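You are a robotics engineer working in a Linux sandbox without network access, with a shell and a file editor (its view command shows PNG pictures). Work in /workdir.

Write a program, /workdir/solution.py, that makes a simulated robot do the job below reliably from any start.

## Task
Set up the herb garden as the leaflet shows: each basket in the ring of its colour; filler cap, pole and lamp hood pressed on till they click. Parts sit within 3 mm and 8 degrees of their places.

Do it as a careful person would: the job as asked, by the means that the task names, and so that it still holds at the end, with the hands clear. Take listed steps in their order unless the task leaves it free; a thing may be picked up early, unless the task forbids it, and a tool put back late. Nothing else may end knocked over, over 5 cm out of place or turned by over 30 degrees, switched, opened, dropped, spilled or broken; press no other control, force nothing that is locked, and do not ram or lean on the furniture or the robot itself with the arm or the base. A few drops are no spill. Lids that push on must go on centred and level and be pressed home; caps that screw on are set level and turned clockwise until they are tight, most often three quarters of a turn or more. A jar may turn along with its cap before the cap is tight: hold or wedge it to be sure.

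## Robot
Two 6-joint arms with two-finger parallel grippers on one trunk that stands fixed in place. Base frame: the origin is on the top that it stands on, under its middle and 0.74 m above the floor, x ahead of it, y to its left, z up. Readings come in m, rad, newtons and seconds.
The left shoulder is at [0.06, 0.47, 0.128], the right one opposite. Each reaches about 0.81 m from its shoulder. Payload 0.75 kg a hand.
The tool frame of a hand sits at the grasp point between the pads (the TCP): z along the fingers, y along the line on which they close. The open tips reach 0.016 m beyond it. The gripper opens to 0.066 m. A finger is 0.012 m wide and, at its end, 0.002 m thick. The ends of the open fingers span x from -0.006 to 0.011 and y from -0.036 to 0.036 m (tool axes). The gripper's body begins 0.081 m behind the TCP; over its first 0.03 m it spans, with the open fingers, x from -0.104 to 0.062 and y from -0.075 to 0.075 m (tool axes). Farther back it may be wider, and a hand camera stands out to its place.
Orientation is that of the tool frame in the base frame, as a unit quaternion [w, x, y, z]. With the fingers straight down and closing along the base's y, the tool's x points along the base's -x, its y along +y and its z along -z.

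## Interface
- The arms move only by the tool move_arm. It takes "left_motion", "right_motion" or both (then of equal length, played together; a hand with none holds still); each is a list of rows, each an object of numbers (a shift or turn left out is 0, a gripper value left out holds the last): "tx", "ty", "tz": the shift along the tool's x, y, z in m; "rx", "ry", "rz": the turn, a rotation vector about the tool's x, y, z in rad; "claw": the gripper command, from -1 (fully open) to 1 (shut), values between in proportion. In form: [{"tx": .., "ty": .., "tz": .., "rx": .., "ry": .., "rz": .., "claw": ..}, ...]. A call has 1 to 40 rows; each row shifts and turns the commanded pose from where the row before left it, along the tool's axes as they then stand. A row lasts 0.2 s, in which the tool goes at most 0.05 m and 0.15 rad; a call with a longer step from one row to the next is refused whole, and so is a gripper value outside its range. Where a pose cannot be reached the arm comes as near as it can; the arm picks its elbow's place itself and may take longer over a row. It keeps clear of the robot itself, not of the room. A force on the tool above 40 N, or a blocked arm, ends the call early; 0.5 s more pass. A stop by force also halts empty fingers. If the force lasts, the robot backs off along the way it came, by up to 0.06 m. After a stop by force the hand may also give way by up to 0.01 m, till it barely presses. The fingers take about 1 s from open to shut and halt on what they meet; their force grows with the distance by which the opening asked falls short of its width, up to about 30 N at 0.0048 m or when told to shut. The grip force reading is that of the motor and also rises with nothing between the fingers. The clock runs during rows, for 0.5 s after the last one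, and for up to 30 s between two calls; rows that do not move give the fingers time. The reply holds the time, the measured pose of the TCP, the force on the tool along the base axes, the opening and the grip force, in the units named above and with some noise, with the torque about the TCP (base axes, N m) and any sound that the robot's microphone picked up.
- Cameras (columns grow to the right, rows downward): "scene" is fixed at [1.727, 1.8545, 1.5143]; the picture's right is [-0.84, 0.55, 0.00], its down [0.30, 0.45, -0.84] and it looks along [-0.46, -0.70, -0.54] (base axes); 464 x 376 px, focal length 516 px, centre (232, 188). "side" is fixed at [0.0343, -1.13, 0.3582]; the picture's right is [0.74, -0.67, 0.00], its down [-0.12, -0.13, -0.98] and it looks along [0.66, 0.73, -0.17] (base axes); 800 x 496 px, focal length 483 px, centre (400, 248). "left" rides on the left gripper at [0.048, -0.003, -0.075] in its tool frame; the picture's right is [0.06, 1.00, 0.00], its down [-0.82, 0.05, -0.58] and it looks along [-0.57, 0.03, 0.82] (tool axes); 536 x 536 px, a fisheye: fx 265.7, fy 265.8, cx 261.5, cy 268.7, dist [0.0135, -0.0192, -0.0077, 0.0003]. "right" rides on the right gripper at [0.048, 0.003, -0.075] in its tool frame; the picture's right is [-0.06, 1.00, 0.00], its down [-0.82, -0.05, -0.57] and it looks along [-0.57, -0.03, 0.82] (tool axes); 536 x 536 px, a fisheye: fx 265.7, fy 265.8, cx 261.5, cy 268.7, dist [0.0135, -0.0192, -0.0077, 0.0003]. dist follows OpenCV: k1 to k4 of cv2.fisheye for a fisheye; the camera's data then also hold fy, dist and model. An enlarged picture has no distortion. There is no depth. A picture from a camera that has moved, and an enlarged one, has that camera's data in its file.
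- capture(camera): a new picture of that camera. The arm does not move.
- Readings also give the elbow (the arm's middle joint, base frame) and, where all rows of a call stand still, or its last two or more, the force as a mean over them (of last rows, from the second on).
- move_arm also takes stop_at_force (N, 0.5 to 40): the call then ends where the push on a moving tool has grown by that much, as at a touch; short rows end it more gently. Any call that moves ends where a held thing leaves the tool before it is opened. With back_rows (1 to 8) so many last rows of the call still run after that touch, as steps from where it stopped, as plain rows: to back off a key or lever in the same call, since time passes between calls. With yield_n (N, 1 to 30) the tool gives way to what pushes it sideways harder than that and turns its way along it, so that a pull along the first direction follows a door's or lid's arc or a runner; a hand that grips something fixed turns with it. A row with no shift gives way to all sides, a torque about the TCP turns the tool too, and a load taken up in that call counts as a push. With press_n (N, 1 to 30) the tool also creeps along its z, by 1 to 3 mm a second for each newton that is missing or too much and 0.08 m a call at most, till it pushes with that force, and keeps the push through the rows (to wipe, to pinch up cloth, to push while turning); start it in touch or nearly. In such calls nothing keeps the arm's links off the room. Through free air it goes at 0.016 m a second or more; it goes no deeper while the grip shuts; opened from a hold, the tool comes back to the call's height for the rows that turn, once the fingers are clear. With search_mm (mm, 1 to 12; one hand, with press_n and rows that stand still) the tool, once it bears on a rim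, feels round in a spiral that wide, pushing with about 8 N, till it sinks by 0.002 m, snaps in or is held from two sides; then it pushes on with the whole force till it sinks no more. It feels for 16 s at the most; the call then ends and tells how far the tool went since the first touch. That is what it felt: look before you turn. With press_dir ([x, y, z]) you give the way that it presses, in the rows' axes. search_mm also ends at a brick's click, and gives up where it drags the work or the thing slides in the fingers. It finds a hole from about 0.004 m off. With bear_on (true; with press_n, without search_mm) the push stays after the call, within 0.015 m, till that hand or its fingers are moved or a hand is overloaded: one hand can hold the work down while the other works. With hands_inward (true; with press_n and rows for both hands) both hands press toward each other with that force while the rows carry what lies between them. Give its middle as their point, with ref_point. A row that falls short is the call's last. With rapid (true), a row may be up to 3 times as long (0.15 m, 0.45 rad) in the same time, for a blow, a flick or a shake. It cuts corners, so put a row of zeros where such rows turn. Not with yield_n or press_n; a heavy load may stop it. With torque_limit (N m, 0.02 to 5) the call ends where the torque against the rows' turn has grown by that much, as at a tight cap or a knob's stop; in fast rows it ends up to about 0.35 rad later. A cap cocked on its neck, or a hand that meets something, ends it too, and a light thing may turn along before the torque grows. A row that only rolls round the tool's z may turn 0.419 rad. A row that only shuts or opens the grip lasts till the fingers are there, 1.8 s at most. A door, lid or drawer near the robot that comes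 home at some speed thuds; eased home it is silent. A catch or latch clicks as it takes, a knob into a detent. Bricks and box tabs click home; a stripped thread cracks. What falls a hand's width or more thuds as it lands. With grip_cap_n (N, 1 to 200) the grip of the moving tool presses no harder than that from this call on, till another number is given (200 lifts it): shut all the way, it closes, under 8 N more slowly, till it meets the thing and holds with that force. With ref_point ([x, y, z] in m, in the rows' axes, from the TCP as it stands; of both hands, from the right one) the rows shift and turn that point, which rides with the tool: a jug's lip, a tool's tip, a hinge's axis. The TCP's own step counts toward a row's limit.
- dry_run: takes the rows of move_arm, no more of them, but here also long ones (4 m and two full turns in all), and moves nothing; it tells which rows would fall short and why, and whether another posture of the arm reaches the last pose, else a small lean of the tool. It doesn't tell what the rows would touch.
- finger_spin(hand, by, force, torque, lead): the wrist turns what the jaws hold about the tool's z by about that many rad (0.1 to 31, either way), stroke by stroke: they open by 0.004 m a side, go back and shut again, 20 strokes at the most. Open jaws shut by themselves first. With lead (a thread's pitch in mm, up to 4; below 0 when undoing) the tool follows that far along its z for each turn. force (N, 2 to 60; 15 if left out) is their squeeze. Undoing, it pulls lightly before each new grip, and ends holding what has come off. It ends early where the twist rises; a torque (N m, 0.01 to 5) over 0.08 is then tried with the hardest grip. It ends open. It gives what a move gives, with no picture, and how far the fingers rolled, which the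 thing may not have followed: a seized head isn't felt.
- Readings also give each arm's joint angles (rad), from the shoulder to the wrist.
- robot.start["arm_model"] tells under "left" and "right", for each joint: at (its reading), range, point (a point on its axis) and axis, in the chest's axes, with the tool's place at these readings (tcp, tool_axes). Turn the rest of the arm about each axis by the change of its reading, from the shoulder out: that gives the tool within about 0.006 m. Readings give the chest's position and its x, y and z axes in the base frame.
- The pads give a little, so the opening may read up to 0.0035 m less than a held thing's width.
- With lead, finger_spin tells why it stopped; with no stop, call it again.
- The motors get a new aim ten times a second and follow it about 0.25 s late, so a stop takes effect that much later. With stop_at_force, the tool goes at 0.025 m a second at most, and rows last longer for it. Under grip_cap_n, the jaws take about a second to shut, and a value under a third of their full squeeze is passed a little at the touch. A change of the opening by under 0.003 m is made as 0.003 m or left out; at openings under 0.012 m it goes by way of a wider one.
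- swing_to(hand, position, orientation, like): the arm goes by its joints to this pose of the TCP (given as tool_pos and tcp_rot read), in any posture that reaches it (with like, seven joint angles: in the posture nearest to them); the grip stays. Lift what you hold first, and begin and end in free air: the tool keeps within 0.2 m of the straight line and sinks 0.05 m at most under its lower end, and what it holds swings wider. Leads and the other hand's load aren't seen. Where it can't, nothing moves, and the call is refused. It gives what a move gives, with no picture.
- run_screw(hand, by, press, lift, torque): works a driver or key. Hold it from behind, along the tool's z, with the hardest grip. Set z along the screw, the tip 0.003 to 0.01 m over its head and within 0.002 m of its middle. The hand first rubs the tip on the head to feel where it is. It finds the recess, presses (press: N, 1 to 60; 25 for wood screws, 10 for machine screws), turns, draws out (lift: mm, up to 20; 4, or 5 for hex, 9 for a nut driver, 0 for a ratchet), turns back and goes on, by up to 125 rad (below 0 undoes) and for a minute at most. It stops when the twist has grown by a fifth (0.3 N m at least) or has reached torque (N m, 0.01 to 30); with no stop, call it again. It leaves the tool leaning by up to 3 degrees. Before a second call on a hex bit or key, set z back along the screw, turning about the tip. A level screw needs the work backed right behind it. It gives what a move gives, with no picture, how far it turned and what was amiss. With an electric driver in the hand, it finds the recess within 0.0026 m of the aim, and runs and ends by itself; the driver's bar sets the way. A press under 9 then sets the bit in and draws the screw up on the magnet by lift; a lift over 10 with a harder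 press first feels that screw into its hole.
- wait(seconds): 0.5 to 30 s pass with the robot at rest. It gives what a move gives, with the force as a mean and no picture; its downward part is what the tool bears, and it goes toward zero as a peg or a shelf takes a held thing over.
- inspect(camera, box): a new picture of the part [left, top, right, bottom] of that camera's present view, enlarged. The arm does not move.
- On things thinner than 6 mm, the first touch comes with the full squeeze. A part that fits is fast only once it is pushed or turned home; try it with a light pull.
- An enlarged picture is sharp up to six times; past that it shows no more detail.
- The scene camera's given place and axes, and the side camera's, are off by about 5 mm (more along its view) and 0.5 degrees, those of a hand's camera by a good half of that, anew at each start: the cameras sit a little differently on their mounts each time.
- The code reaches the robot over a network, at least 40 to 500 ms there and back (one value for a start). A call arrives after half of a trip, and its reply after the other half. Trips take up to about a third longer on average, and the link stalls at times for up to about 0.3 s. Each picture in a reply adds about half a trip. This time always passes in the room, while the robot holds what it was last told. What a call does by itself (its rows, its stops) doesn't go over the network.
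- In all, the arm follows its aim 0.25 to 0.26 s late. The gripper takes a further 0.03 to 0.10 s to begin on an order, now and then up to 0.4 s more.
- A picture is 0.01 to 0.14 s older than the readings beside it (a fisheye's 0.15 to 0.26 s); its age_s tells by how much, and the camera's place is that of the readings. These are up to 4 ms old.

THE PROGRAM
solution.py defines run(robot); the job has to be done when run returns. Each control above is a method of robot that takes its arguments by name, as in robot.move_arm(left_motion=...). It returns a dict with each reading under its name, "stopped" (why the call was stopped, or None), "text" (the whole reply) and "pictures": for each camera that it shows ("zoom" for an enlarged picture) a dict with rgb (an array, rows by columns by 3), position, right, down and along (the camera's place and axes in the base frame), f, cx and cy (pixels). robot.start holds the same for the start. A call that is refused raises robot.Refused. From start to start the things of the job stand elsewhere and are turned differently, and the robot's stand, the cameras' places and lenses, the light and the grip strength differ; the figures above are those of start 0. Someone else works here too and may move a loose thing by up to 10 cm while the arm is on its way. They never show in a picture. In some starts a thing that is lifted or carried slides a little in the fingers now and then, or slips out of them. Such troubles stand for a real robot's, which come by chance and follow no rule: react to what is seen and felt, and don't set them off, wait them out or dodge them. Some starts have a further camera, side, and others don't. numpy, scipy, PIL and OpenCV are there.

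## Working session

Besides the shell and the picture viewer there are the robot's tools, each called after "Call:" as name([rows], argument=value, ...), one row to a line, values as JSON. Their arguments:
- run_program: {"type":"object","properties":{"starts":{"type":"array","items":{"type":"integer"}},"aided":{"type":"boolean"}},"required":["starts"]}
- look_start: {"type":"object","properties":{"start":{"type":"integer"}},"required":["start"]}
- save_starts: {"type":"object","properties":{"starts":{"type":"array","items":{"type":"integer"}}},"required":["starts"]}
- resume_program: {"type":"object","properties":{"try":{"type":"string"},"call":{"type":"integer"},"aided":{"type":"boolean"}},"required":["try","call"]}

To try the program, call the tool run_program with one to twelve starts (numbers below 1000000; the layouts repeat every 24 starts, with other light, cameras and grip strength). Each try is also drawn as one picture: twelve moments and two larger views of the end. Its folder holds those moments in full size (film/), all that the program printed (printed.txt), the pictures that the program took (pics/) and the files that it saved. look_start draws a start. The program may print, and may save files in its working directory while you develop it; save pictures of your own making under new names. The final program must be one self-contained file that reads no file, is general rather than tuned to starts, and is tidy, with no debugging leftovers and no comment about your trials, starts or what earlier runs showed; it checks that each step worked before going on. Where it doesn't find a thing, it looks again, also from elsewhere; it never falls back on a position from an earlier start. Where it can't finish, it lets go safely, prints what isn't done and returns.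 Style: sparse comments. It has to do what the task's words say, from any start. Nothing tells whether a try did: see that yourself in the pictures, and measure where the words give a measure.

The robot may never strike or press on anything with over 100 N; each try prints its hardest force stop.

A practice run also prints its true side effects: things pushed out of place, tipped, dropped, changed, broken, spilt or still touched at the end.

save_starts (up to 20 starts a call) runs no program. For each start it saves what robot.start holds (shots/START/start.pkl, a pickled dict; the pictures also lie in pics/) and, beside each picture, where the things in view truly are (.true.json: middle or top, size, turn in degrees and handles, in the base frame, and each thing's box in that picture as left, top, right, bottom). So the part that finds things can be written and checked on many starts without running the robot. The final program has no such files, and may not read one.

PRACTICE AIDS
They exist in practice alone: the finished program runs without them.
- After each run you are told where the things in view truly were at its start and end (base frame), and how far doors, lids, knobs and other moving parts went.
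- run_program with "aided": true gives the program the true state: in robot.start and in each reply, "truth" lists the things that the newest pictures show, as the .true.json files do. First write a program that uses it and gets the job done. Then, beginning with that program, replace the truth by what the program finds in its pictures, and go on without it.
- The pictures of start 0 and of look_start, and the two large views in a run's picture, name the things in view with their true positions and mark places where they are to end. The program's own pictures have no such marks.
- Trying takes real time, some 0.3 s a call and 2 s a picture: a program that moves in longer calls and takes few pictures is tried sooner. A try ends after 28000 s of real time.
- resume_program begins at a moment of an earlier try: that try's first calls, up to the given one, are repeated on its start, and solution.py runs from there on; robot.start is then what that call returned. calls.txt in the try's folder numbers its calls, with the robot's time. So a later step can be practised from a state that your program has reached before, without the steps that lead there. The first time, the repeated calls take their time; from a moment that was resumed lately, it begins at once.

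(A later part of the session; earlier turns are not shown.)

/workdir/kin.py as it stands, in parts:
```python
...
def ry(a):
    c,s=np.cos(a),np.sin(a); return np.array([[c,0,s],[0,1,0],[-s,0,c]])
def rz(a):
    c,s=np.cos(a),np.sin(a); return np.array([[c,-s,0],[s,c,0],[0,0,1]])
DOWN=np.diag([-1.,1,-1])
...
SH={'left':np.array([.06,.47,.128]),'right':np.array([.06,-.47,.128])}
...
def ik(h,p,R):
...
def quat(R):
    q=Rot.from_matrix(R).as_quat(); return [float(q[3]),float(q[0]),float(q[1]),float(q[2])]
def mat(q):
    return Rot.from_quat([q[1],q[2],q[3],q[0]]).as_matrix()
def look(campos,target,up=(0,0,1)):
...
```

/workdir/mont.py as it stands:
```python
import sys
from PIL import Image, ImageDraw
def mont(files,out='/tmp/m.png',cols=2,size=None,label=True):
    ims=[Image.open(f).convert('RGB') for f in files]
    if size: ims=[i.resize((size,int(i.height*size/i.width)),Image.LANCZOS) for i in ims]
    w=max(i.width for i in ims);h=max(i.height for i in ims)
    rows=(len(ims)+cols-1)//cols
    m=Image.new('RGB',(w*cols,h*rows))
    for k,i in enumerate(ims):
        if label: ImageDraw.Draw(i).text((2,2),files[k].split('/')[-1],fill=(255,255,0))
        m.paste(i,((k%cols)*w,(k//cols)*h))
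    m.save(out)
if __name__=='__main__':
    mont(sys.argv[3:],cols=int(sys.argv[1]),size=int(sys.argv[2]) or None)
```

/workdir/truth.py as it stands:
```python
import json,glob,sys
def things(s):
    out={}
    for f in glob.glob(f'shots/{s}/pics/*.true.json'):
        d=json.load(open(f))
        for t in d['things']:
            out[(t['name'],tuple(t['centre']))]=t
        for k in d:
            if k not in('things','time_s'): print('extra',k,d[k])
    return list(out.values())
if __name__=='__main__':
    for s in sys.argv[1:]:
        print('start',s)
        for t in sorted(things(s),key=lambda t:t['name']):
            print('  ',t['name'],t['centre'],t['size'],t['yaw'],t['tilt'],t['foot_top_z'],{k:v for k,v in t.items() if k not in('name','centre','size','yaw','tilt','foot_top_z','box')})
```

View /tmp/m.png

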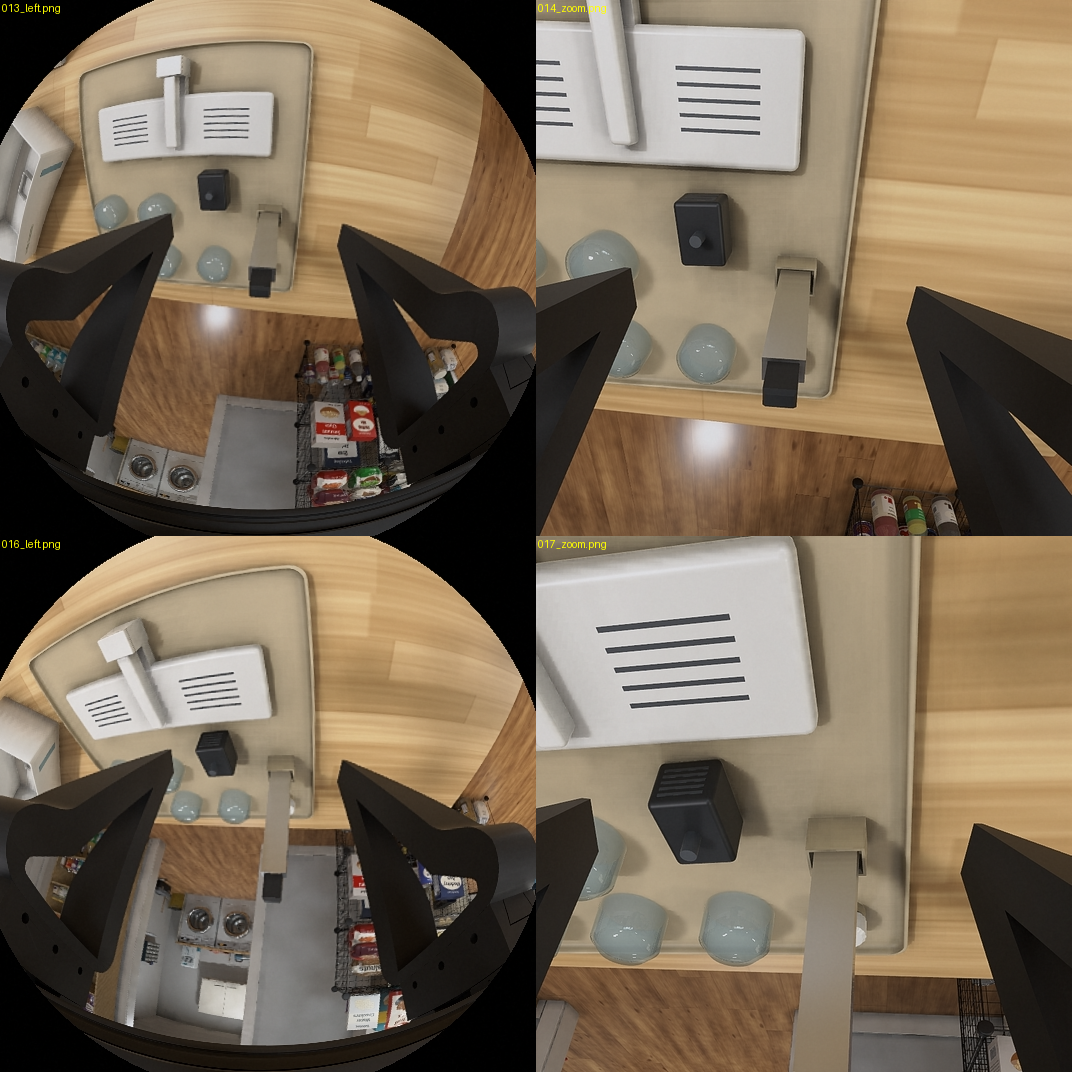

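```bash
cd /workdir; cat >> kin.py <<'E'
def project(c,P):
    d=np.atleast_2d(P)-c['position']
    x,y,z=d@c['right'],d@c['down'],d@c['along']
    if 'dist' in c and c['dist'] is not None:
        r=np.hypot(x,y)+1e-12; t=np.arctan2(r,z); k=c['dist']
        td=t*(1+k[0]*t**2+k[1]*t**4+k[2]*t**6+k[3]*t**8)
        return np.stack([c['cx']+c['f']*td*x/r,c['cy']+c['fy']*td*y/r],-1)
    return np.stack([c['cx']+c['f']*x/z,c['cy']+c['f']*y/z],-1)
def ray(c,uv):
    uv=np.atleast_2d(uv).astype(float)
    x=(uv[:,0]-c['cx'])/c['f']; y=(uv[:,1]-c['cy'])/c.get('fy',c['f'])
    if 'dist' in c and c['dist'] is not None:
        td=np.hypot(x,y)+1e-12; t=td.copy(); k=c['dist']
        for _ in range(10): t=td/(1+k[0]*t**2+k[1]*t**4+k[2]*t**6+k[3]*t**8)
        x,y,z=x/td*np.sin(t),y/td*np.sin(t),np.cos(t)
    else: z=np.ones_like(x)
    d=np.outer(x,c['right'])+np.outer(y,c['down'])+np.outer(z,c['along'])
    return d/np.linalg.norm(d,axis=1)[:,None]
def onz(c,uv,z):
    d=ray(c,uv); return c['position']+d*((z-c['position'][2])/d[:,2])[:,None]
E
cat > expl.py <<'E'
class X:
    def __init__(s,robot): s.r=robot; s.c=dict(robot.start['pictures'])
    def sw(s,h,p,R):
        q=ik(h,p,R)
        if q is None: print('no ik',p); return
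        try: return s.r.swing_to(hand=h,position=[float(x) for x in p],orientation=quat(R),like=[float(x) for x in q])
        except s.r.Refused as e: print('refused',p,q,e)
    def cap(s,h):
        s.c[h]=s.r.capture(camera=h)['pictures'][h]
    def zoom(s,h,P,size):
        c=s.c[h]; u,v=project(c,P)[0]; w=size/2/np.linalg.norm(np.array(P)-c['position'])*c['f']
        H,W=c['rgb'].shape[:2]
        try: return s.r.inspect(camera=h,box=[int(max(0,u-w)),int(max(0,v-w)),int(min(W,u+w)),int(min(H,v+w))])
        except s.r.Refused as e: print('refused zoom',e)
E
(cat kin.py expl.py; cat <<'E'
def run(robot):
    x=X(robot); A=np.array
    x.sw('left',*look(A([.40,.09,.26]),[.2,0,.12],(0,0,-1)))
    for b in ([260,290,350,380],[150,280,240,370],[180,190,270,280],[40,130,140,230],[330,180,410,260]):
        robot.inspect(camera='left',box=[b[0],b[1],b[2],b[3]])
    x.sw('left',[0.42,0.15,0.17],rz(-.6)@ry(-.3)@DOWN); x.cap('left')
    x.zoom('left',[.483,.097,.04],.32)
    x.zoom('left',[.47,.08,.01],.1)
    x.zoom('left',[.43,.04,.07],.06)
    x.sw('left',[0.42,0.3,0.25],DOWN)
    x.sw('left',[0.45,0.7,0.25],DOWN)
    x.sw('left',[0.5,0.68,0.06],rz(-np.pi/2)@ry(-.6)@DOWN); x.cap('left')
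    x.zoom('left',[.53,.53,.09],.22)
    x.zoom('left',[.6,.53,.02],.07)
    x.zoom('left',[.36,.38,.03],.2)
    x.zoom('left',[.607,.459,.02],.08)
    x.sw('right',[0.45,-0.52,0.2],DOWN)
    x.sw('right',[0.5,-0.45,0.05],rz(np.pi/2)@ry(-.7)@DOWN); x.cap('right')
    x.zoom('right',[.555,-.282,.026],.08)
    x.zoom('right',[.559,-.34,.026],.08)
    x.zoom('right',[.422,-.33,.02],.18)
    x.zoom('side',[.422,-.23,.02],.3)
    x.zoom('side',[.56,-.28,.02],.2)
    x.zoom('side',[.483,.097,.04],.33)
E
) > solution.py; python3 - <<'E'
from kin import *
for h,p,R in (('left',[0.42,0.15,0.17],rz(-.6)@ry(-.3)@DOWN),('left',[0.5,0.68,0.06],rz(-np.pi/2)@ry(-.6)@DOWN),('right',[0.5,-0.45,0.05],rz(np.pi/2)@ry(-.7)@DOWN)): print(R[:,2].round(2),R[:,0].round(2),ik(h,p,R))
E
```

```text
[ 0.24 -0.17 -0.96] [-0.79  0.54 -0.3 ] [ 0.74426699  0.2308346   0.          1.4924812  -0.04718143  1.12164804
  0.15840522]
[ 0.   -0.56 -0.83] [-0.    0.83 -0.56] [-0.63296886  0.78746996  0.          1.02778243  0.47666297  1.69544286
 -2.23335575]
[ 0.    0.64 -0.76] [-0.   -0.76 -0.64] [-0.24222746  0.50921525  0.          1.61672164  0.70742102  1.29553355
 -2.11160949]
```

Call:
run_program(starts=[0])

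```text
start 0: the program ran to its end; ended at 27 s after 28 calls; force stops 0; side effects: none; picture: runs/006_start0/film.png
truly, at the start (base frame, m): herb garden tank middle [0.483, 0.097, 0.038], turned 138.0 degrees; water pump middle [0.5, 0.461, 0.025], turned -176.0 degrees; grow deck middle [0.422, -0.233, 0.018], turned 94.0 degrees; green seed basket middle [0.626, -0.22, 0.026], turned 94.0 degrees; peat cone middle [0.63, -0.277, 0.029], turned 94.0 degrees; sprouting dome middle [0.612, 0.309, 0.021], turned 92.0 degrees; yellow seed basket middle [0.555, -0.282, 0.026], turned 94.0 degrees; peat cone middle [0.583, -0.164, 0.029], turned -58.0 degrees; sprouting dome middle [0.609, 0.384, 0.021], turned 92.0 degrees; red seed basket middle [0.633, -0.335, 0.026], turned 94.0 degrees; peat cone middle [0.559, -0.34, 0.029], turned 94.0 degrees; sprouting dome middle [0.607, 0.459, 0.021], turned 92.0 degrees; purple seed basket middle [0.619, -0.104, 0.026], turned 94.0 degrees; peat cone middle [0.519, -0.237, 0.029], turned 109.0 degrees; sprouting dome middle [0.537, 0.307, 0.021], turned 92.0 degrees; blue seed basket middle [0.514, -0.172, 0.026], turned -57.0 degrees
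truly, at the end (base frame, m): herb garden tank middle [0.483, 0.097, 0.038], turned 138.0 degrees; water pump middle [0.5, 0.461, 0.025], turned -176.0 degrees; grow deck middle [0.422, -0.233, 0.018], turned 94.0 degrees; green seed basket middle [0.626, -0.22, 0.026], turned 94.0 degrees; peat cone middle [0.63, -0.277, 0.029], turned 94.0 degrees; sprouting dome middle [0.612, 0.309, 0.021], turned 92.0 degrees; yellow seed basket middle [0.555, -0.282, 0.026], turned 94.0 degrees; peat cone middle [0.583, -0.164, 0.029], turned -58.0 degrees; sprouting dome middle [0.609, 0.384, 0.021], turned 92.0 degrees; red seed basket middle [0.633, -0.335, 0.026], turned 94.0 degrees; peat cone middle [0.559, -0.34, 0.029], turned 94.0 degrees; sprouting dome middle [0.607, 0.459, 0.021], turned 92.0 degrees; purple seed basket middle [0.619, -0.104, 0.026], turned 94.0 degrees; peat cone middle [0.519, -0.237, 0.029], turned 109.0 degrees; sprouting dome middle [0.537, 0.307, 0.021], turned 92.0 degrees; blue seed basket middle [0.514, -0.172, 0.026], turned -57.0 degrees
```

```bash
cd /workdir/runs/006_start0/pics; ls *.png | tr '\n' ' '; python3 - <<'E'
from PIL import Image
import glob
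fs=sorted(f for f in glob.glob('*.png') if not f.startswith('000'))
ims=[Image.open(f).rotate(180) for f in fs[:3]]+[Image.open(f) for f in fs[6:9]]
m=Image.new('RGB',(536*3,536*2))
for k,i in enumerate(ims): m.paste(i,((k%3)*536,(k//3)*536))
m.save('/tmp/m.png')
E
```

```text
000_left.png 000_right.png 000_scene.png 000_side.png 002_zoom.png 003_zoom.png 004_zoom.png 005_zoom.png 006_zoom.png 009_left.png 010_zoom.png 011_zoom.png 012_zoom.png 017_left.png 019_zoom.png 020_zoom.png 021_zoom.png 022_zoom.png 026_right.png 027_zoom.png 028_zoom.png 029_zoom.png 030_zoom.png 031_zoom.png 032_zoom.png 
```

View /tmp/m.png

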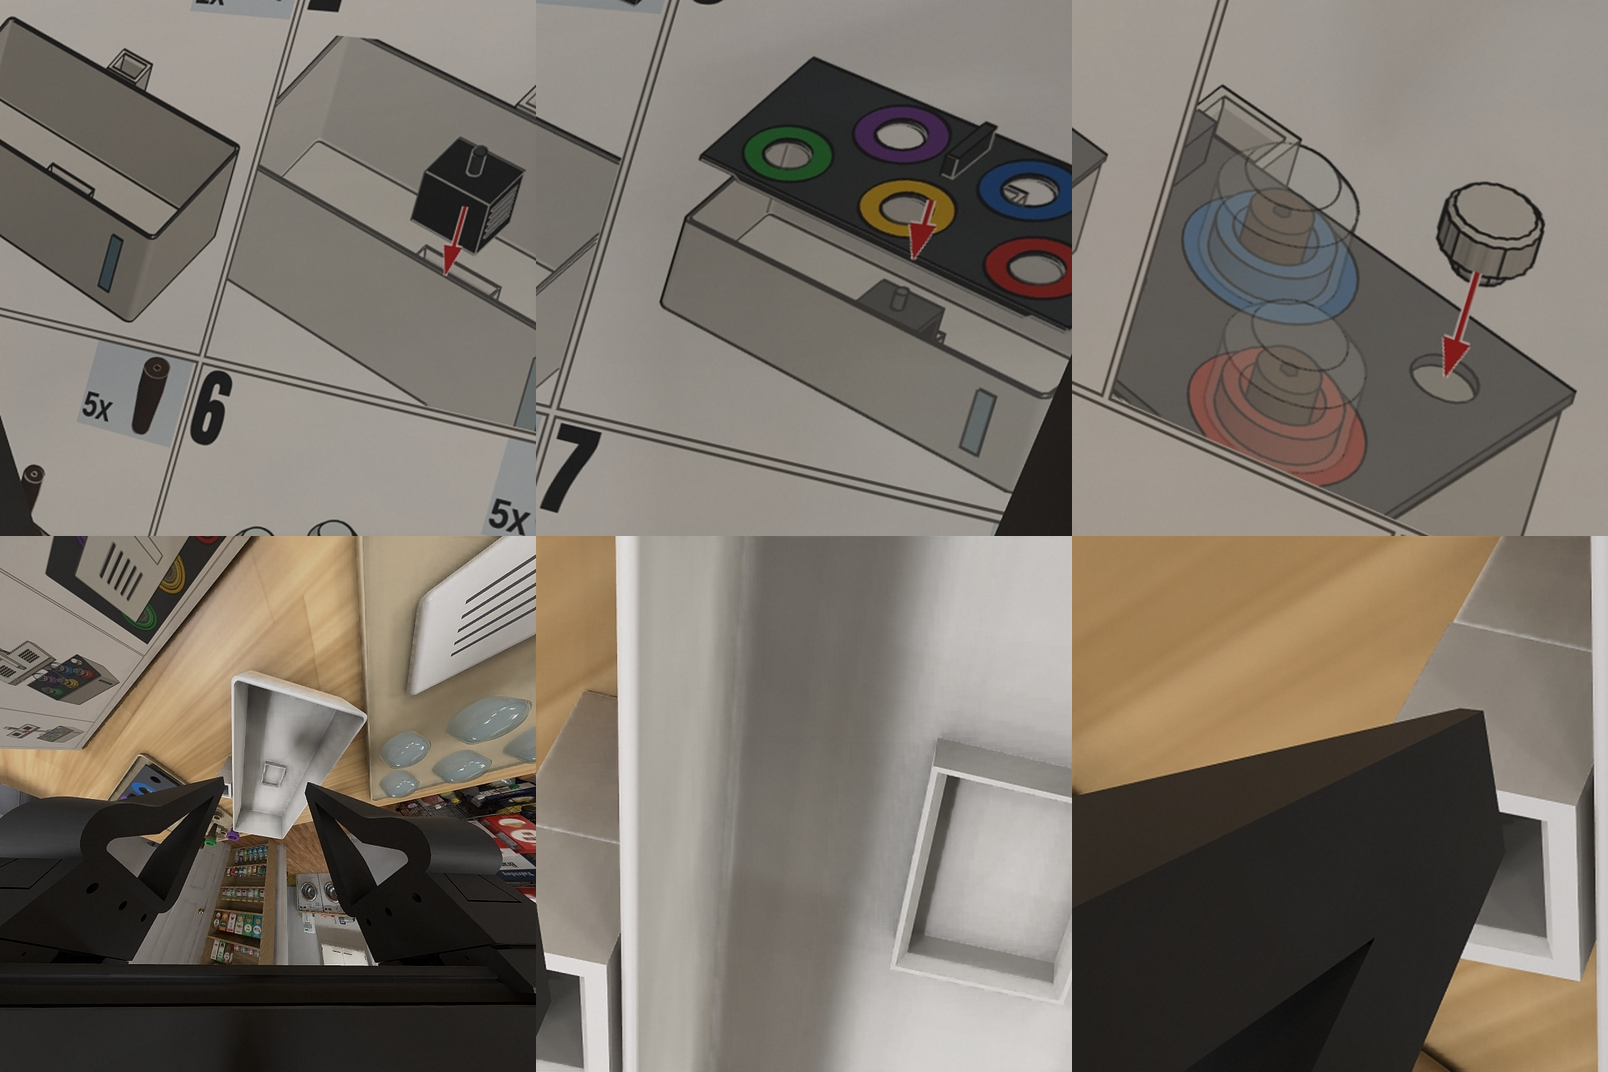

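```bash
cd /workdir/runs/006_start0/pics; python3 - <<'E'
from PIL import Image
import glob
fs=['017_left','019_zoom','020_zoom','021_zoom','022_zoom','026_right','027_zoom','028_zoom','029_zoom']
ims=[Image.open(f+'.png').rotate(180) for f in fs]
m=Image.new('RGB',(536*3,536*3))
for k,i in enumerate(ims): m.paste(i,((k%3)*536,(k//3)*536))
m.save('/tmp/m.png')
E
python3 -c "
import sys; sys.path.insert(0,'/workdir')
from mont import mont
mont(['030_zoom.png','031_zoom.png','032_zoom.png'],'/tmp/m2.png',3,530)"
```

```text
(no output)
```

View /tmp/m.png

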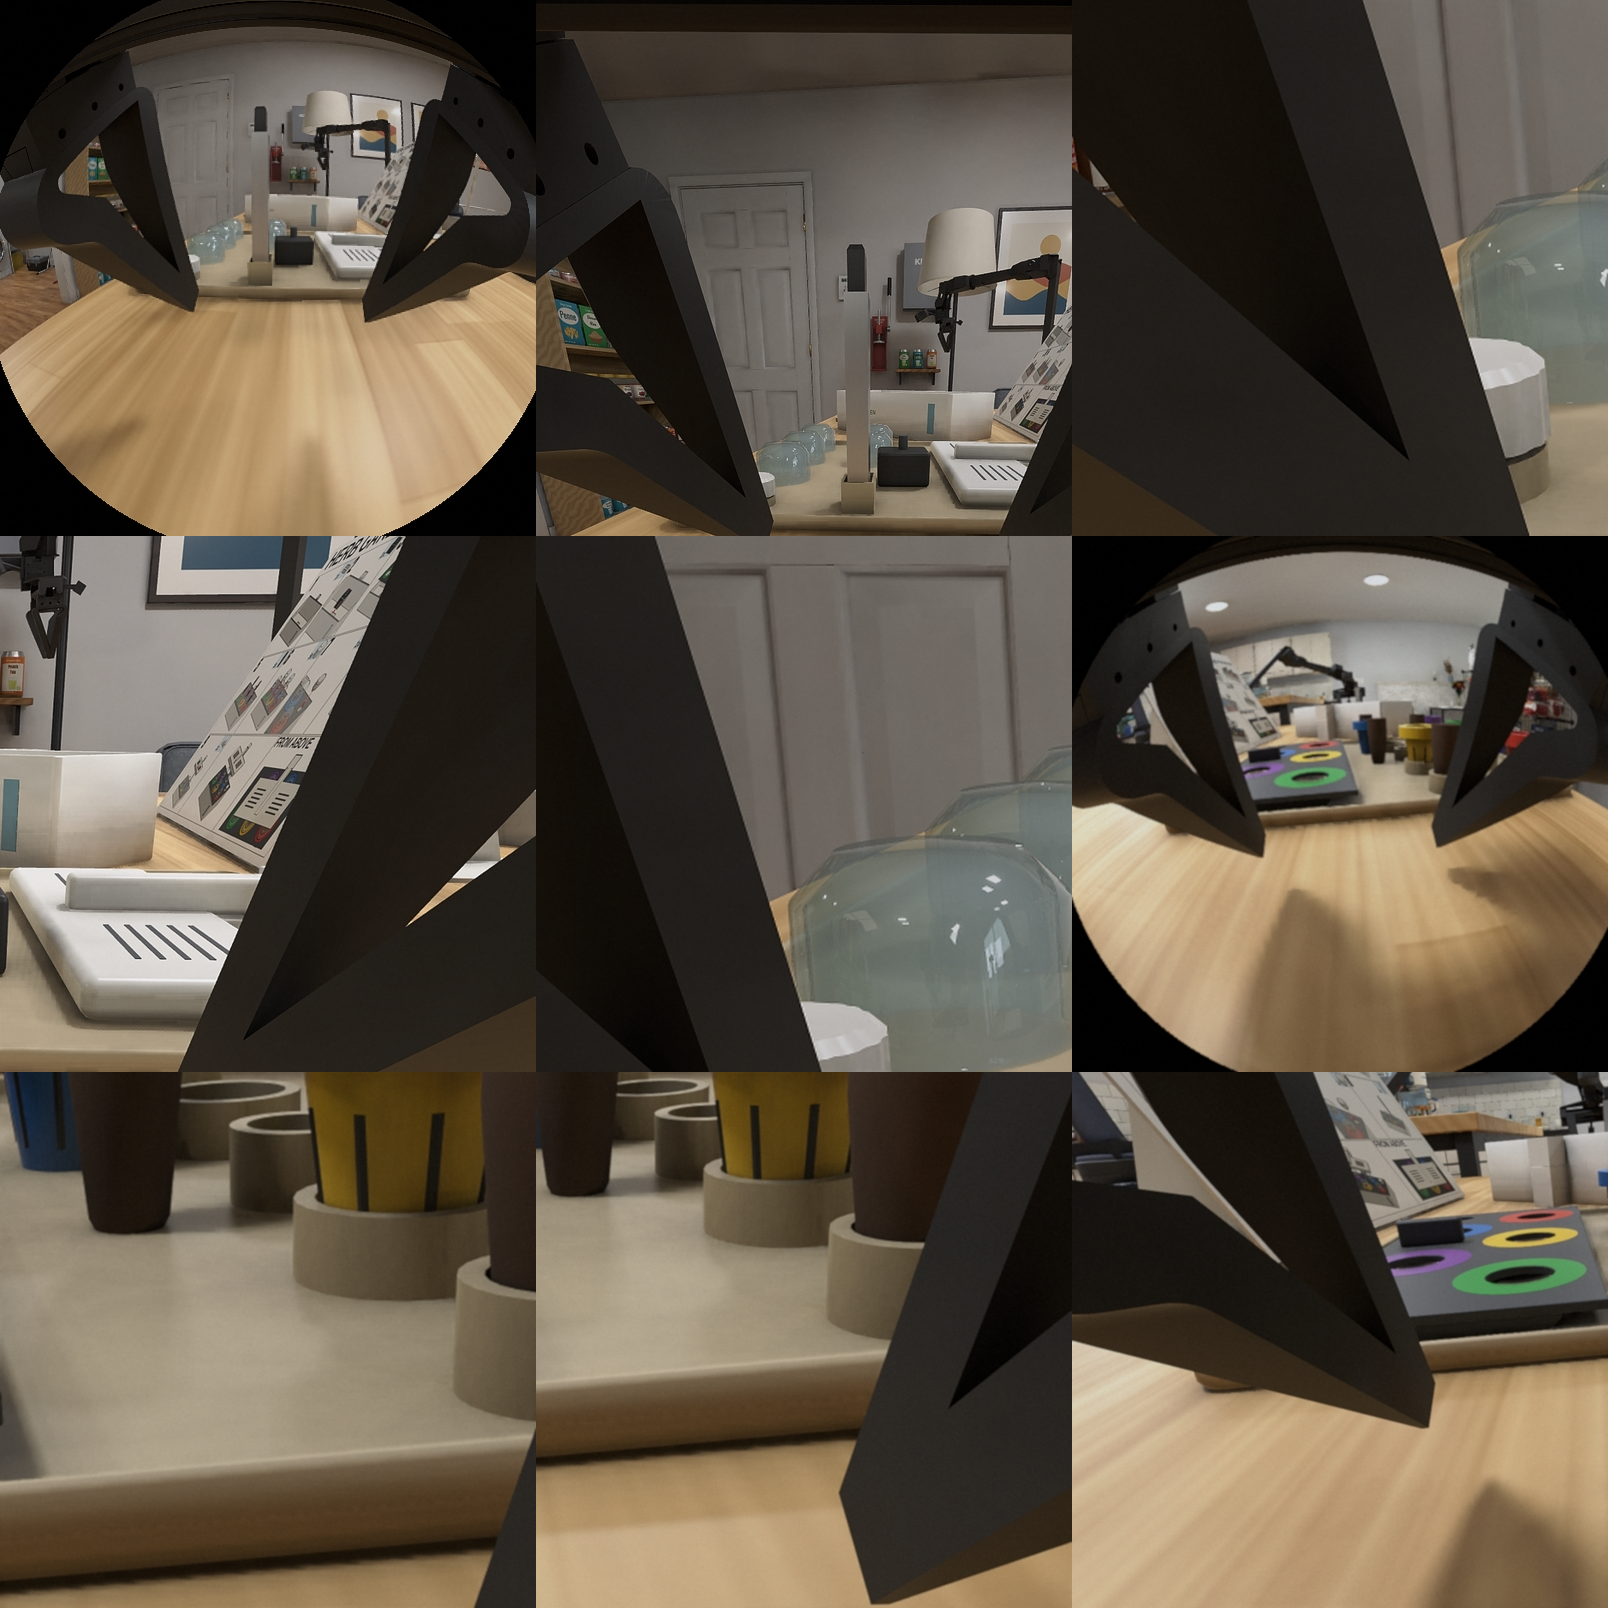

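View /tmp/m2.png

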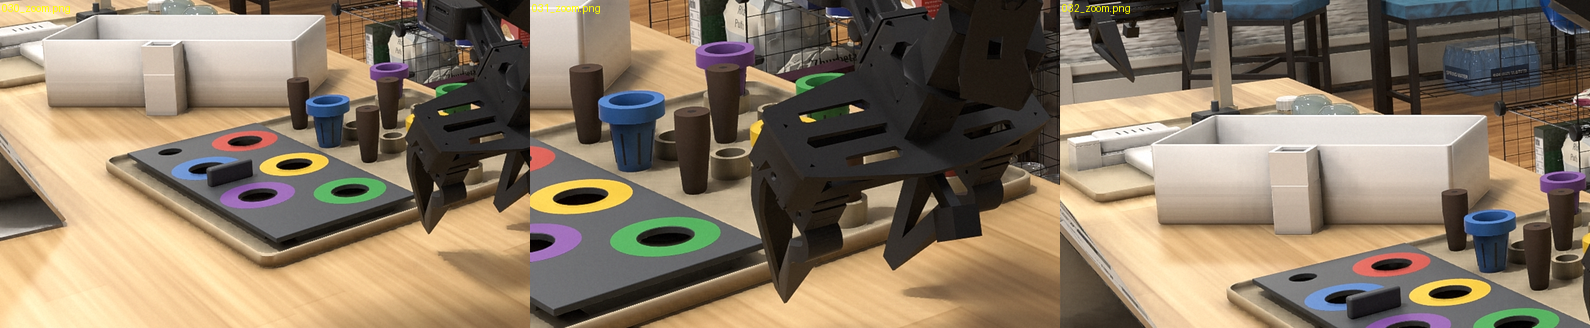

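```bash
cd /workdir
cat > expl.py <<'E'
import pickle
class X:
    def __init__(s,robot):
        s.r=robot; s.c=dict(robot.start['pictures']); s.log=[]; s.cmd={}; s.last=robot.start
    def note(s,kind,h,r,**k):
        d={a:b for a,b in r.items() if a not in('pictures','arm_model')}
        if 'clock' in r: s.last=r
        s.log.append(dict(kind=kind,h=h,cmd=s.cmd.get(h),r=d,**k)); return r
    def save(s): pickle.dump(s.log,open('log.pkl','wb'))
    def sw(s,h,p,R):
        q=ik(h,p,R)
        if q is None: print('no ik',p); return
        try: r=s.r.swing_to(hand=h,position=[float(x) for x in p],orientation=quat(R),like=[float(x) for x in q])
        except s.r.Refused as e: print('refused',p,q,e); return
        s.cmd[h]=(np.array(p,float),R); return s.note('swing',h,r)
    def mv(s,h,p,R=None,claw=None,step=.03,hold=0,**kw):
        p0,R0=s.cmd[h]; p=np.array(p,float); R=R0 if R is None else R
        rv=Rot.from_matrix(R0.T@R).as_rotvec()
        n=int(max(1,np.ceil(np.linalg.norm(p-p0)/step-1e-9),np.ceil(np.linalg.norm(rv)/.14)))
        rows=[]
        for i in range(n):
            Ri=R0@Rot.from_rotvec(rv*i/n).as_matrix(); t=Ri.T@(p-p0)/n
            row=dict(zip(('tx','ty','tz','rx','ry','rz'),map(float,[*t,*(rv/n)])))
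            if claw is not None: row['claw']=claw
            rows.append(row)
        rows+=[{'tx':0.}]*hold
        r=s.r.move_arm(**{h+'_motion':rows},**kw); s.cmd[h]=(p,R)
        if r['stopped']: print('STOP',r['stopped'])
        return s.note('move',h,r)
    def rel(s,h,d,**k): return s.mv(h,s.cmd[h][0]+d,**k)
    def cap(s,h):
        r=s.r.capture(camera=h); s.c[h]=r['pictures'][h]; s.note('cap',h,r,pic=s.c[h],read={a:b for a,b in s.last.items() if a not in('pictures','arm_model')})
    def zoom(s,h,P,size):
        c=s.c[h]; u,v=project(c,P)[0]; w=size/2/np.linalg.norm(np.array(P)-c['position'])*c['f']
        return s.box(h,[u-w,v-w,u+w,v+w])
    def box(s,h,b):
        H,W=s.c[h]['rgb'].shape[:2]
        try: r=s.r.inspect(camera=h,box=[int(max(0,b[0])),int(max(0,b[1])),int(min(W,b[2])),int(min(H,b[3]))])
        except s.r.Refused as e: print('refused zoom',e); return
        s.note('zoom',h,r,pic=r['pictures']['zoom'])
def tilted(h,p,t,dy=0.):
    d=np.array(p)-SH[h]; return rz(np.arctan2(d[1],d[0])+dy)@ry(-t)@DOWN
E
(cat kin.py expl.py; cat <<'E'
def run(robot):
    x=X(robot); A=np.array
    h='right'; p=A([.5,-.15,.15]); x.sw(h,[.4,-.4,.2],DOWN); x.sw(h,p,tilted(h,p,.55))
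    for i in range(3): x.rel(h,A([0,0,0]))
    x.note('wait',h,robot.wait(seconds=2))
    for ax in range(3):
        for sg,n in((1,7),(-1,14),(1,7)):
            for i in range(n): x.rel(h,np.eye(3)[ax]*sg*.001)
    rng=np.random.default_rng(0)
    for i in range(20):
        x.mv(h,p+rng.uniform(-.015,.015,3))
    for i in range(12):
        x.sw(h,p+rng.uniform(-.015,.015,3),tilted(h,p,.55))
    x.note('wait',h,robot.wait(seconds=2))
    x.save()
E
) > solution.py
```

```text
(no output)
```

Call:
run_program(starts=[0])

```text
start 0: the program ran to its end; ended at 141 s after 123 calls; force stops 0; side effects: none; picture: runs/007_start0/film.png
truly, at the start (base frame, m): herb garden tank middle [0.483, 0.097, 0.038], turned 138.0 degrees; water pump middle [0.5, 0.461, 0.025], turned -176.0 degrees; grow deck middle [0.422, -0.233, 0.018], turned 94.0 degrees; green seed basket middle [0.626, -0.22, 0.026], turned 94.0 degrees; peat cone middle [0.63, -0.277, 0.029], turned 94.0 degrees; sprouting dome middle [0.612, 0.309, 0.021], turned 92.0 degrees; yellow seed basket middle [0.555, -0.282, 0.026], turned 94.0 degrees; peat cone middle [0.583, -0.164, 0.029], turned -58.0 degrees; sprouting dome middle [0.609, 0.384, 0.021], turned 92.0 degrees; red seed basket middle [0.633, -0.335, 0.026], turned 94.0 degrees; peat cone middle [0.559, -0.34, 0.029], turned 94.0 degrees; sprouting dome middle [0.607, 0.459, 0.021], turned 92.0 degrees; purple seed basket middle [0.619, -0.104, 0.026], turned 94.0 degrees; peat cone middle [0.519, -0.237, 0.029], turned 109.0 degrees; sprouting dome middle [0.537, 0.307, 0.021], turned 92.0 degrees; blue seed basket middle [0.514, -0.172, 0.026], turned -57.0 degrees
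truly, at the end (base frame, m): herb garden tank middle [0.483, 0.097, 0.038], turned 138.0 degrees; water pump middle [0.5, 0.461, 0.025], turned -176.0 degrees; grow deck middle [0.422, -0.233, 0.018], turned 94.0 degrees; green seed basket middle [0.626, -0.22, 0.026], turned 94.0 degrees; peat cone middle [0.63, -0.277, 0.029], turned 94.0 degrees; sprouting dome middle [0.612, 0.309, 0.021], turned 92.0 degrees; yellow seed basket middle [0.555, -0.282, 0.026], turned 94.0 degrees; peat cone middle [0.583, -0.164, 0.029], turned -58.0 degrees; sprouting dome middle [0.609, 0.384, 0.021], turned 92.0 degrees; red seed basket middle [0.633, -0.335, 0.026], turned 94.0 degrees; peat cone middle [0.559, -0.34, 0.029], turned 94.0 degrees; sprouting dome middle [0.607, 0.459, 0.021], turned 92.0 degrees; purple seed basket middle [0.619, -0.104, 0.026], turned 94.0 degrees; peat cone middle [0.519, -0.237, 0.029], turned 109.0 degrees; sprouting dome middle [0.537, 0.307, 0.021], turned 92.0 degrees; blue seed basket middle [0.514, -0.172, 0.026], turned -57.0 degrees
```

```bash
cd /workdir; ls runs/007_start0; python3 - <<'E'
import pickle,glob
from kin import *
np.set_printoptions(linewidth=200,suppress=True)
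L=pickle.load(open('runs/007_start0/log.pkl','rb'))
for e in L[:62]+L[90:]:
    r=e['r'];h=e['h'];p,R=e['cmd']
    qc=ik(h,p,R);q=ik(h,r[h+'_tool_pos'],mat(r[h+'_tcp_rot']))
    i=[0,1,3,4,5,6]
    print(e['kind'][0],r['clock'],((p-[.5,-.15,.15])*1e3).round().astype(int),((r[h+'_tool_pos']-p)*1e3).round(1),((r[h+'_joint angles']-qc)*1e3)[i].round().astype(int),np.round(r[h+'_contact_force']).astype(int))
E
```

```text
calls.txt
film
film.png
log.pkl
pics
printed.txt
solution.py
s 1.8 [-100 -250   50] [ 1.5 -0.7 -7.8] [-6 26 -3  5  7 -8] [6 2 1]
s 3.7 [0 0 0] [ -4.2  -4.7 -12.3] [-4  6 21  7  6 -5] [-5 -4  0]
m 4.8 [0 0 0] [ -3.4  -4.2 -12.2] [-4  8 17  7  4 -5] [-5 -2 -1]
m 5.8 [0 0 0] [ -3.3  -4.1 -12.1] [-4  8 17  7  4 -5] [-5 -3  0]
m 6.8 [0 0 0] [ -3.2  -3.9 -11.9] [-4 10 17  7  4 -5] [-5 -3  0]
w 9.7 [0 0 0] [ -2.9  -3.7 -11.5] [-4 10 15  7  4 -5] [-4 -2 -1]
m 10.8 [1 0 0] [ -3.8  -3.6 -11.4] [-2  7 18  6  3 -3] [-4 -2 -1]
m 11.9 [2 0 0] [ -4.2  -2.9 -11.5] [-1  8 18  7  3 -3] [-5 -3  0]
m 12.9 [3 0 0] [ -4.9  -2.5 -11.8] [ 0  7 20  6  2 -4] [-6 -3 -1]
m 14.0 [4 0 0] [ -5.4  -1.9 -12.3] [ 2  8 22  6  1 -5] [-5 -4 -1]
m 15.1 [5 0 0] [ -6.   -1.3 -12.7] [ 3  7 24  5 -1 -3] [-6 -4 -1]
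m 16.2 [6 0 0] [ -6.2  -0.9 -12.8] [ 4  8 23  6  0 -5] [-6 -3 -1]
m 17.3 [7 0 0] [ -5.7  -0.4 -12.2] [ 3  8 20  7  1 -4] [-6 -4 -2]
m 18.4 [6 0 0] [ -4.5  -0.3 -12. ] [ 2 11 16  8  3 -6] [-3 -2  0]
m 19.5 [5 0 0] [ -3.4  -0.3 -11.9] [ 1 14 10  9  4 -8] [-2 -1  0]
m 20.6 [4 0 0] [ -2.3  -0.3 -11.9] [  0  16   6  10   4 -10] [1 1 1]
m 21.7 [3 0 0] [ -1.2  -0.5 -12.2] [ -2  19   3   9   4 -11] [3 2 1]
m 22.8 [2 0 0] [ -0.3  -0.8 -12.5] [ -3  22   1  10   5 -12] [3 3 1]
m 23.8 [1 0 0] [ -0.3  -1.6 -14.4] [ -4  24   2   9   5 -12] [4 3 1]
m 25.0 [0 0 0] [  0.2  -2.  -15.5] [ -6  27   1  10   6 -14] [6 3 1]
m 26.1 [-1  0  0] [  1.2  -2.1 -15.5] [ -7  29  -3  11   7 -14] [5 3 1]
m 27.2 [-2  0  0] [  1.1  -3.  -17.8] [ -8  31   2  11   5 -14] [6 4 0]
m 28.3 [-3  0  0] [  1.3  -3.4 -18.6] [-8 34  2  5  5 -8] [7 4 0]
m 29.4 [-4  0  0] [  1.7  -3.5 -18.3] [-7 32  0  2  4 -5] [6 4 1]
m 30.4 [-5  0  0] [  1.2  -2.9 -18.5] [-6 32  2  2  6 -2] [7 4 0]
m 31.6 [-6  0  0] [  1.4  -3.5 -18.8] [-7 33  3  1  5 -4] [6 4 0]
m 32.6 [-7  0  0] [  0.9  -3.3 -18.5] [-6 31  4  0  3 -3] [6 4 0]
m 33.7 [-6  0  0] [ -0.3  -3.3 -18.5] [-3 29  8 -1  2 -1] [4 2 0]
m 34.7 [-5  0  0] [ -1.3  -3.2 -18.4] [-2 25 14 -2  1  3] [ 1  0 -1]
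m 35.8 [-4  0  0] [ -2.5  -3.1 -18.2] [ 0 22 16 -3 -1  4] [-2 -1 -1]
m 36.8 [-3  0  0] [ -3.4  -3.  -18. ] [ 1 20 19 -4 -2  6] [-2 -2  0]
m 38.0 [-2  0  0] [ -4.6  -2.6 -17.9] [ 3 17 23 -3 -2  6] [-3 -2 -2]
m 39.0 [-1  0  0] [ -4.5  -1.9 -15.6] [ 4 15 20 -2  0  7] [-4 -2 -1]
m 40.1 [0 0 0] [ -5.3  -1.3 -14.8] [ 5 12 21 -2 -1  5] [-4 -4  0]
m 41.2 [0 1 0] [ -4.6  -2.2 -13.2] [ 3 10 18 -1  1  2] [-5 -2 -1]
m 42.4 [0 2 0] [ -4.4  -3.  -12.9] [ 2  8 21  1  0  0] [-4 -3 -1]
m 43.5 [0 3 0] [ -3.7  -3.5 -12. ] [ 0  7 19  1  1 -3] [-6 -4 -1]
m 44.7 [0 4 0] [ -3.2  -4.3 -12.2] [-2  9 20  2  0 -3] [-4 -4 -2]
m 45.7 [0 5 0] [ -2.8  -4.9 -12.6] [-4  7 22  2 -1 -4] [-5 -4 -1]
m 46.9 [0 6 0] [ -2.3  -5.8 -12.9] [-6  8 21  1 -2 -3] [-5 -4 -2]
m 48.0 [0 7 0] [ -1.9  -6.2 -12.1] [-8  8 21  3  1 -6] [-4 -4 -1]
m 49.1 [0 6 0] [ -1.8  -5.  -12. ] [-6 10 18  1  2 -1] [-5 -5 -1]
m 50.1 [0 5 0] [ -1.8  -3.8 -11.9] [-4 12 13  0  3 -1] [-2 -2  0]
m 51.2 [0 4 0] [ -1.7  -2.7 -11.9] [-2 14 10 -2  4  2] [-1 -1  1]
m 52.3 [0 3 0] [ -1.6  -1.5 -11.9] [ 0 16  7 -3  3  4] [2 0 1]
m 53.4 [0 2 0] [ -1.7  -0.3 -11.9] [ 2 18  4 -2  4  7] [1 2 2]
m 54.5 [0 1 0] [ -1.7   0.9 -12. ] [ 3 20  1 -2  3  6] [3 3 2]
m 55.5 [0 0 0] [ -2.    1.6 -13.2] [ 5 22  1 -2  2  5] [3 2 1]
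m 56.6 [ 0 -1  0] [ -3.1   1.9 -14.9] [ 7 24  5 -3  5  6] [4 4 1]
m 57.7 [ 0 -2  0] [ -2.9   2.5 -15.2] [ 9 26  3 -3  3  7] [5 4 1]
m 58.8 [ 0 -3  0] [ -2.9   2.2 -16.3] [ 7 28  2 -4  4  6] [ 4  4 -1]
m 59.9 [ 0 -4  0] [ -2.6   2.2 -16.9] [ 7 30  3 -4  5  5] [6 4 0]
m 60.9 [ 0 -5  0] [ -2.7   1.8 -18.2] [ 7 29  3 -4  4  4] [5 4 0]
m 62.0 [ 0 -6  0] [ -2.5   2.6 -18.2] [ 7 31  2 -3  3  6] [6 4 0]
m 63.0 [ 0 -7  0] [ -2.9   2.4 -19.3] [ 7 33  2 -5  2  6] [7 5 1]
m 64.1 [ 0 -6  0] [ -2.9   1.2 -19.2] [ 5 30  5 -3  1  4] [ 3  4 -1]
m 65.2 [ 0 -5  0] [ -3.    0.2 -19. ] [ 3 28 10 -2  0  1] [ 3  2 -1]
m 66.2 [ 0 -4  0] [ -3.   -0.9 -18.9] [ 2 27 13 -1 -1 -2] [ 1  0 -2]
m 67.4 [ 0 -3  0] [ -2.7  -2.  -18.6] [ 0 25 14 -1 -2 -2] [ 2  1 -2]
m 68.5 [ 0 -2  0] [ -3.1  -3.3 -18.6] [-2 23 17  0  1 -4] [-2 -2 -2]
m 69.6 [ 0 -1  0] [ -2.9  -4.4 -18.1] [-4 19 20  1  2 -2] [-4 -3 -2]
m 70.7 [0 0 0] [ -2.6  -5.5 -17.7] [-6 17 21  2  1 -5] [-3 -3 -3]
m 102.1 [  4  -7 -14] [-3.2  1.9 -5.6] [ 7  9  3 -5  4  7] [1 0 3]
m 103.5 [-15   9  12] [ -2.1  -4.  -24.6] [-5 32 20  1 -1 -4] [ 0  0 -3]
m 104.5 [3 7 1] [ -6.9  -1.5 -13. ] [ 7  6 24 -4  1  6] [-6 -3 -1]
m 105.6 [ 13   9 -15] [ -7.6  -1.1 -12.8] [ 6  5 25 -3  3  7] [-5 -3  0]
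m 106.9 [ 11 -14   7] [ -1.    2.1 -18.2] [ 4 32  2 -3 -3  6] [6 4 0]
m 108.4 [-10  11   1] [ -0.1  -1.2 -17. ] [-2 31  2  2  4 -4] [5 4 0]
m 109.5 [ -6  -2 -14] [ -2.3   1.2 -17.9] [ 4 33  2 -4  5  6] [6 5 0]
m 110.5 [-11   5   4] [ -2.   -5.4 -25.1] [-6 31 23  2 -3 -4] [ 0 -1 -4]
m 111.6 [ 3 -3 15] [ -5.1  -1.2 -19.3] [ 5 17 25 -5 -3  6] [-3 -2 -3]
m 112.8 [14  6  5] [ -5.5  -2.8 -12.7] [ 3  6 26 -3  3  3] [-5 -4 -1]
m 113.8 [  6  -3 -11] [ -2.7   2.  -19.3] [ 6 36  1 -2  6  3] [5 6 0]
m 114.9 [ 7  1 -6] [ -3.7  -3.1 -22.2] [ 0 26 20 -1 -3 -4] [-2 -2 -2]
m 116.1 [ 0 12 13] [ -2.   -4.7 -26.2] [-5 31 23  4 -3 -6] [ 1  0 -2]
m 117.1 [-4  2 -5] [ -2.4   2.6 -18. ] [ 8 33 -3 -2  8  3] [5 6 0]
m 118.2 [ 3 -5 -3] [ -3.3  -0.2 -21.1] [ 5 30 12 -5 -1  6] [ 2  2 -2]
m 119.3 [12 -8  4] [ -5.9  -0.  -18.1] [ 8 18 20 -5  0  7] [-4 -1 -2]
m 120.7 [-12  10   9] [  0.4  -0.9 -18.3] [-3 32  3  2  0 -4] [5 4 0]
m 121.7 [ -8  11 -13] [-2.   0.1 -4.4] [ 3  6 -1  0  7 -1] [1 0 1]
m 122.8 [ -5 -10  -1] [ -0.7   1.2 -17.8] [ 4 32  4 -5 -1  8] [6 4 0]
m 123.9 [  9  -8 -13] [ -6.8  -0.8 -12.4] [ 7  8 20 -5  5  7] [-6 -3 -1]
s 125.1 [ -3  -9 -12] [  1.4  -3.4 -18.3] [-7 33  1  0  4 -4] [6 4 0]
s 126.2 [ 2 -6  5] [ -2.1  -5.1 -23.8] [-5 28 23 -2 -4  1] [-1 -1 -2]
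s 127.4 [-9 13 -4] [ -2.5  -3.4 -11.6] [-2 11 13  2  4 -4] [-2 -2  0]
s 128.5 [-12   4  13] [ -3.4   1.7 -21. ] [ 8 32 11 -4  0  6] [ 3  3 -1]
s 129.7 [-2 14  0] [ -6.   -2.  -12.5] [ 4  7 21 -1  3  1] [-4 -3  0]
s 130.8 [-2  4 15] [ -4.8   0.3 -25.8] [ 8 34 18 -3 -2  6] [-1  0 -3]
s 131.9 [13 -1  8] [ -6.2  -1.4 -12.5] [ 5  6 24 -5  2  8] [-4 -2 -2]
s 133.0 [0 1 9] [  1.3  -2.3 -19.3] [-6 34  1  1  3 -4] [7 4 0]
s 134.1 [-3  7  6] [  0.5  -3.1 -16.6] [-6 25  6  2  4 -5] [5 2 0]
s 135.3 [ 13 -12   7] [ -3.5  -0.8 -17.4] [ 2 21 17 -5 -1  7] [ 0  0 -1]
s 136.4 [ 13  14 -15] [ -4.2  -4.7 -12.4] [-3  7 21  3  5 -5] [-6 -5 -1]
s 137.6 [11 14 14] [ -1.   -5.5 -27.3] [-6 33 23  1 -1 -3] [ 0  0 -3]
w 140.4 [11 14 14] [ -1.4  -4.3 -25. ] [-5 32 18  1  2 -1] [ 0  0 -3]
```

```bash
cd /workdir
python3 - <<'E'
import pickle,cv2
from kin import *
ims=[]
for s in range(24):
    st=pickle.load(open(f'shots/{s}/start.pkl','rb'))
    best=max(('scene','side'),key=lambda k:st['pictures'][k]['f']*st['pictures'][k]['position'][2]/np.linalg.norm(st['pictures'][k]['position']-[.4,0,0])**2)
    c=st['pictures'][best]
    xs=np.arange(.72,.0,-.003);ys=np.arange(.65,-.55,-.003)
    X,Y=np.meshgrid(xs,ys,indexing='ij')
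    uv=project(c,np.stack([X.ravel(),Y.ravel(),0*X.ravel()],1)).reshape(*X.shape,2).astype(np.float32)
    im=cv2.remap(c['rgb'],uv[...,0],uv[...,1],cv2.INTER_LINEAR)
    for x in (.2,.3): im[int((.72-x)/.003),::4]=(255,0,0)
    for y in (-.2,0,.2): im[::4,int((.65-y)/.003)]=(255,0,0)
    cv2.putText(im,str(s),(2,15),0,.5,(255,255,0),1)
    ims.append(im)
m=np.vstack([np.hstack(ims[i*4:i*4+4]) for i in range(6)])
cv2.imwrite('/tmp/m.png',m[...,::-1])
E
```

```text
(no output)
```

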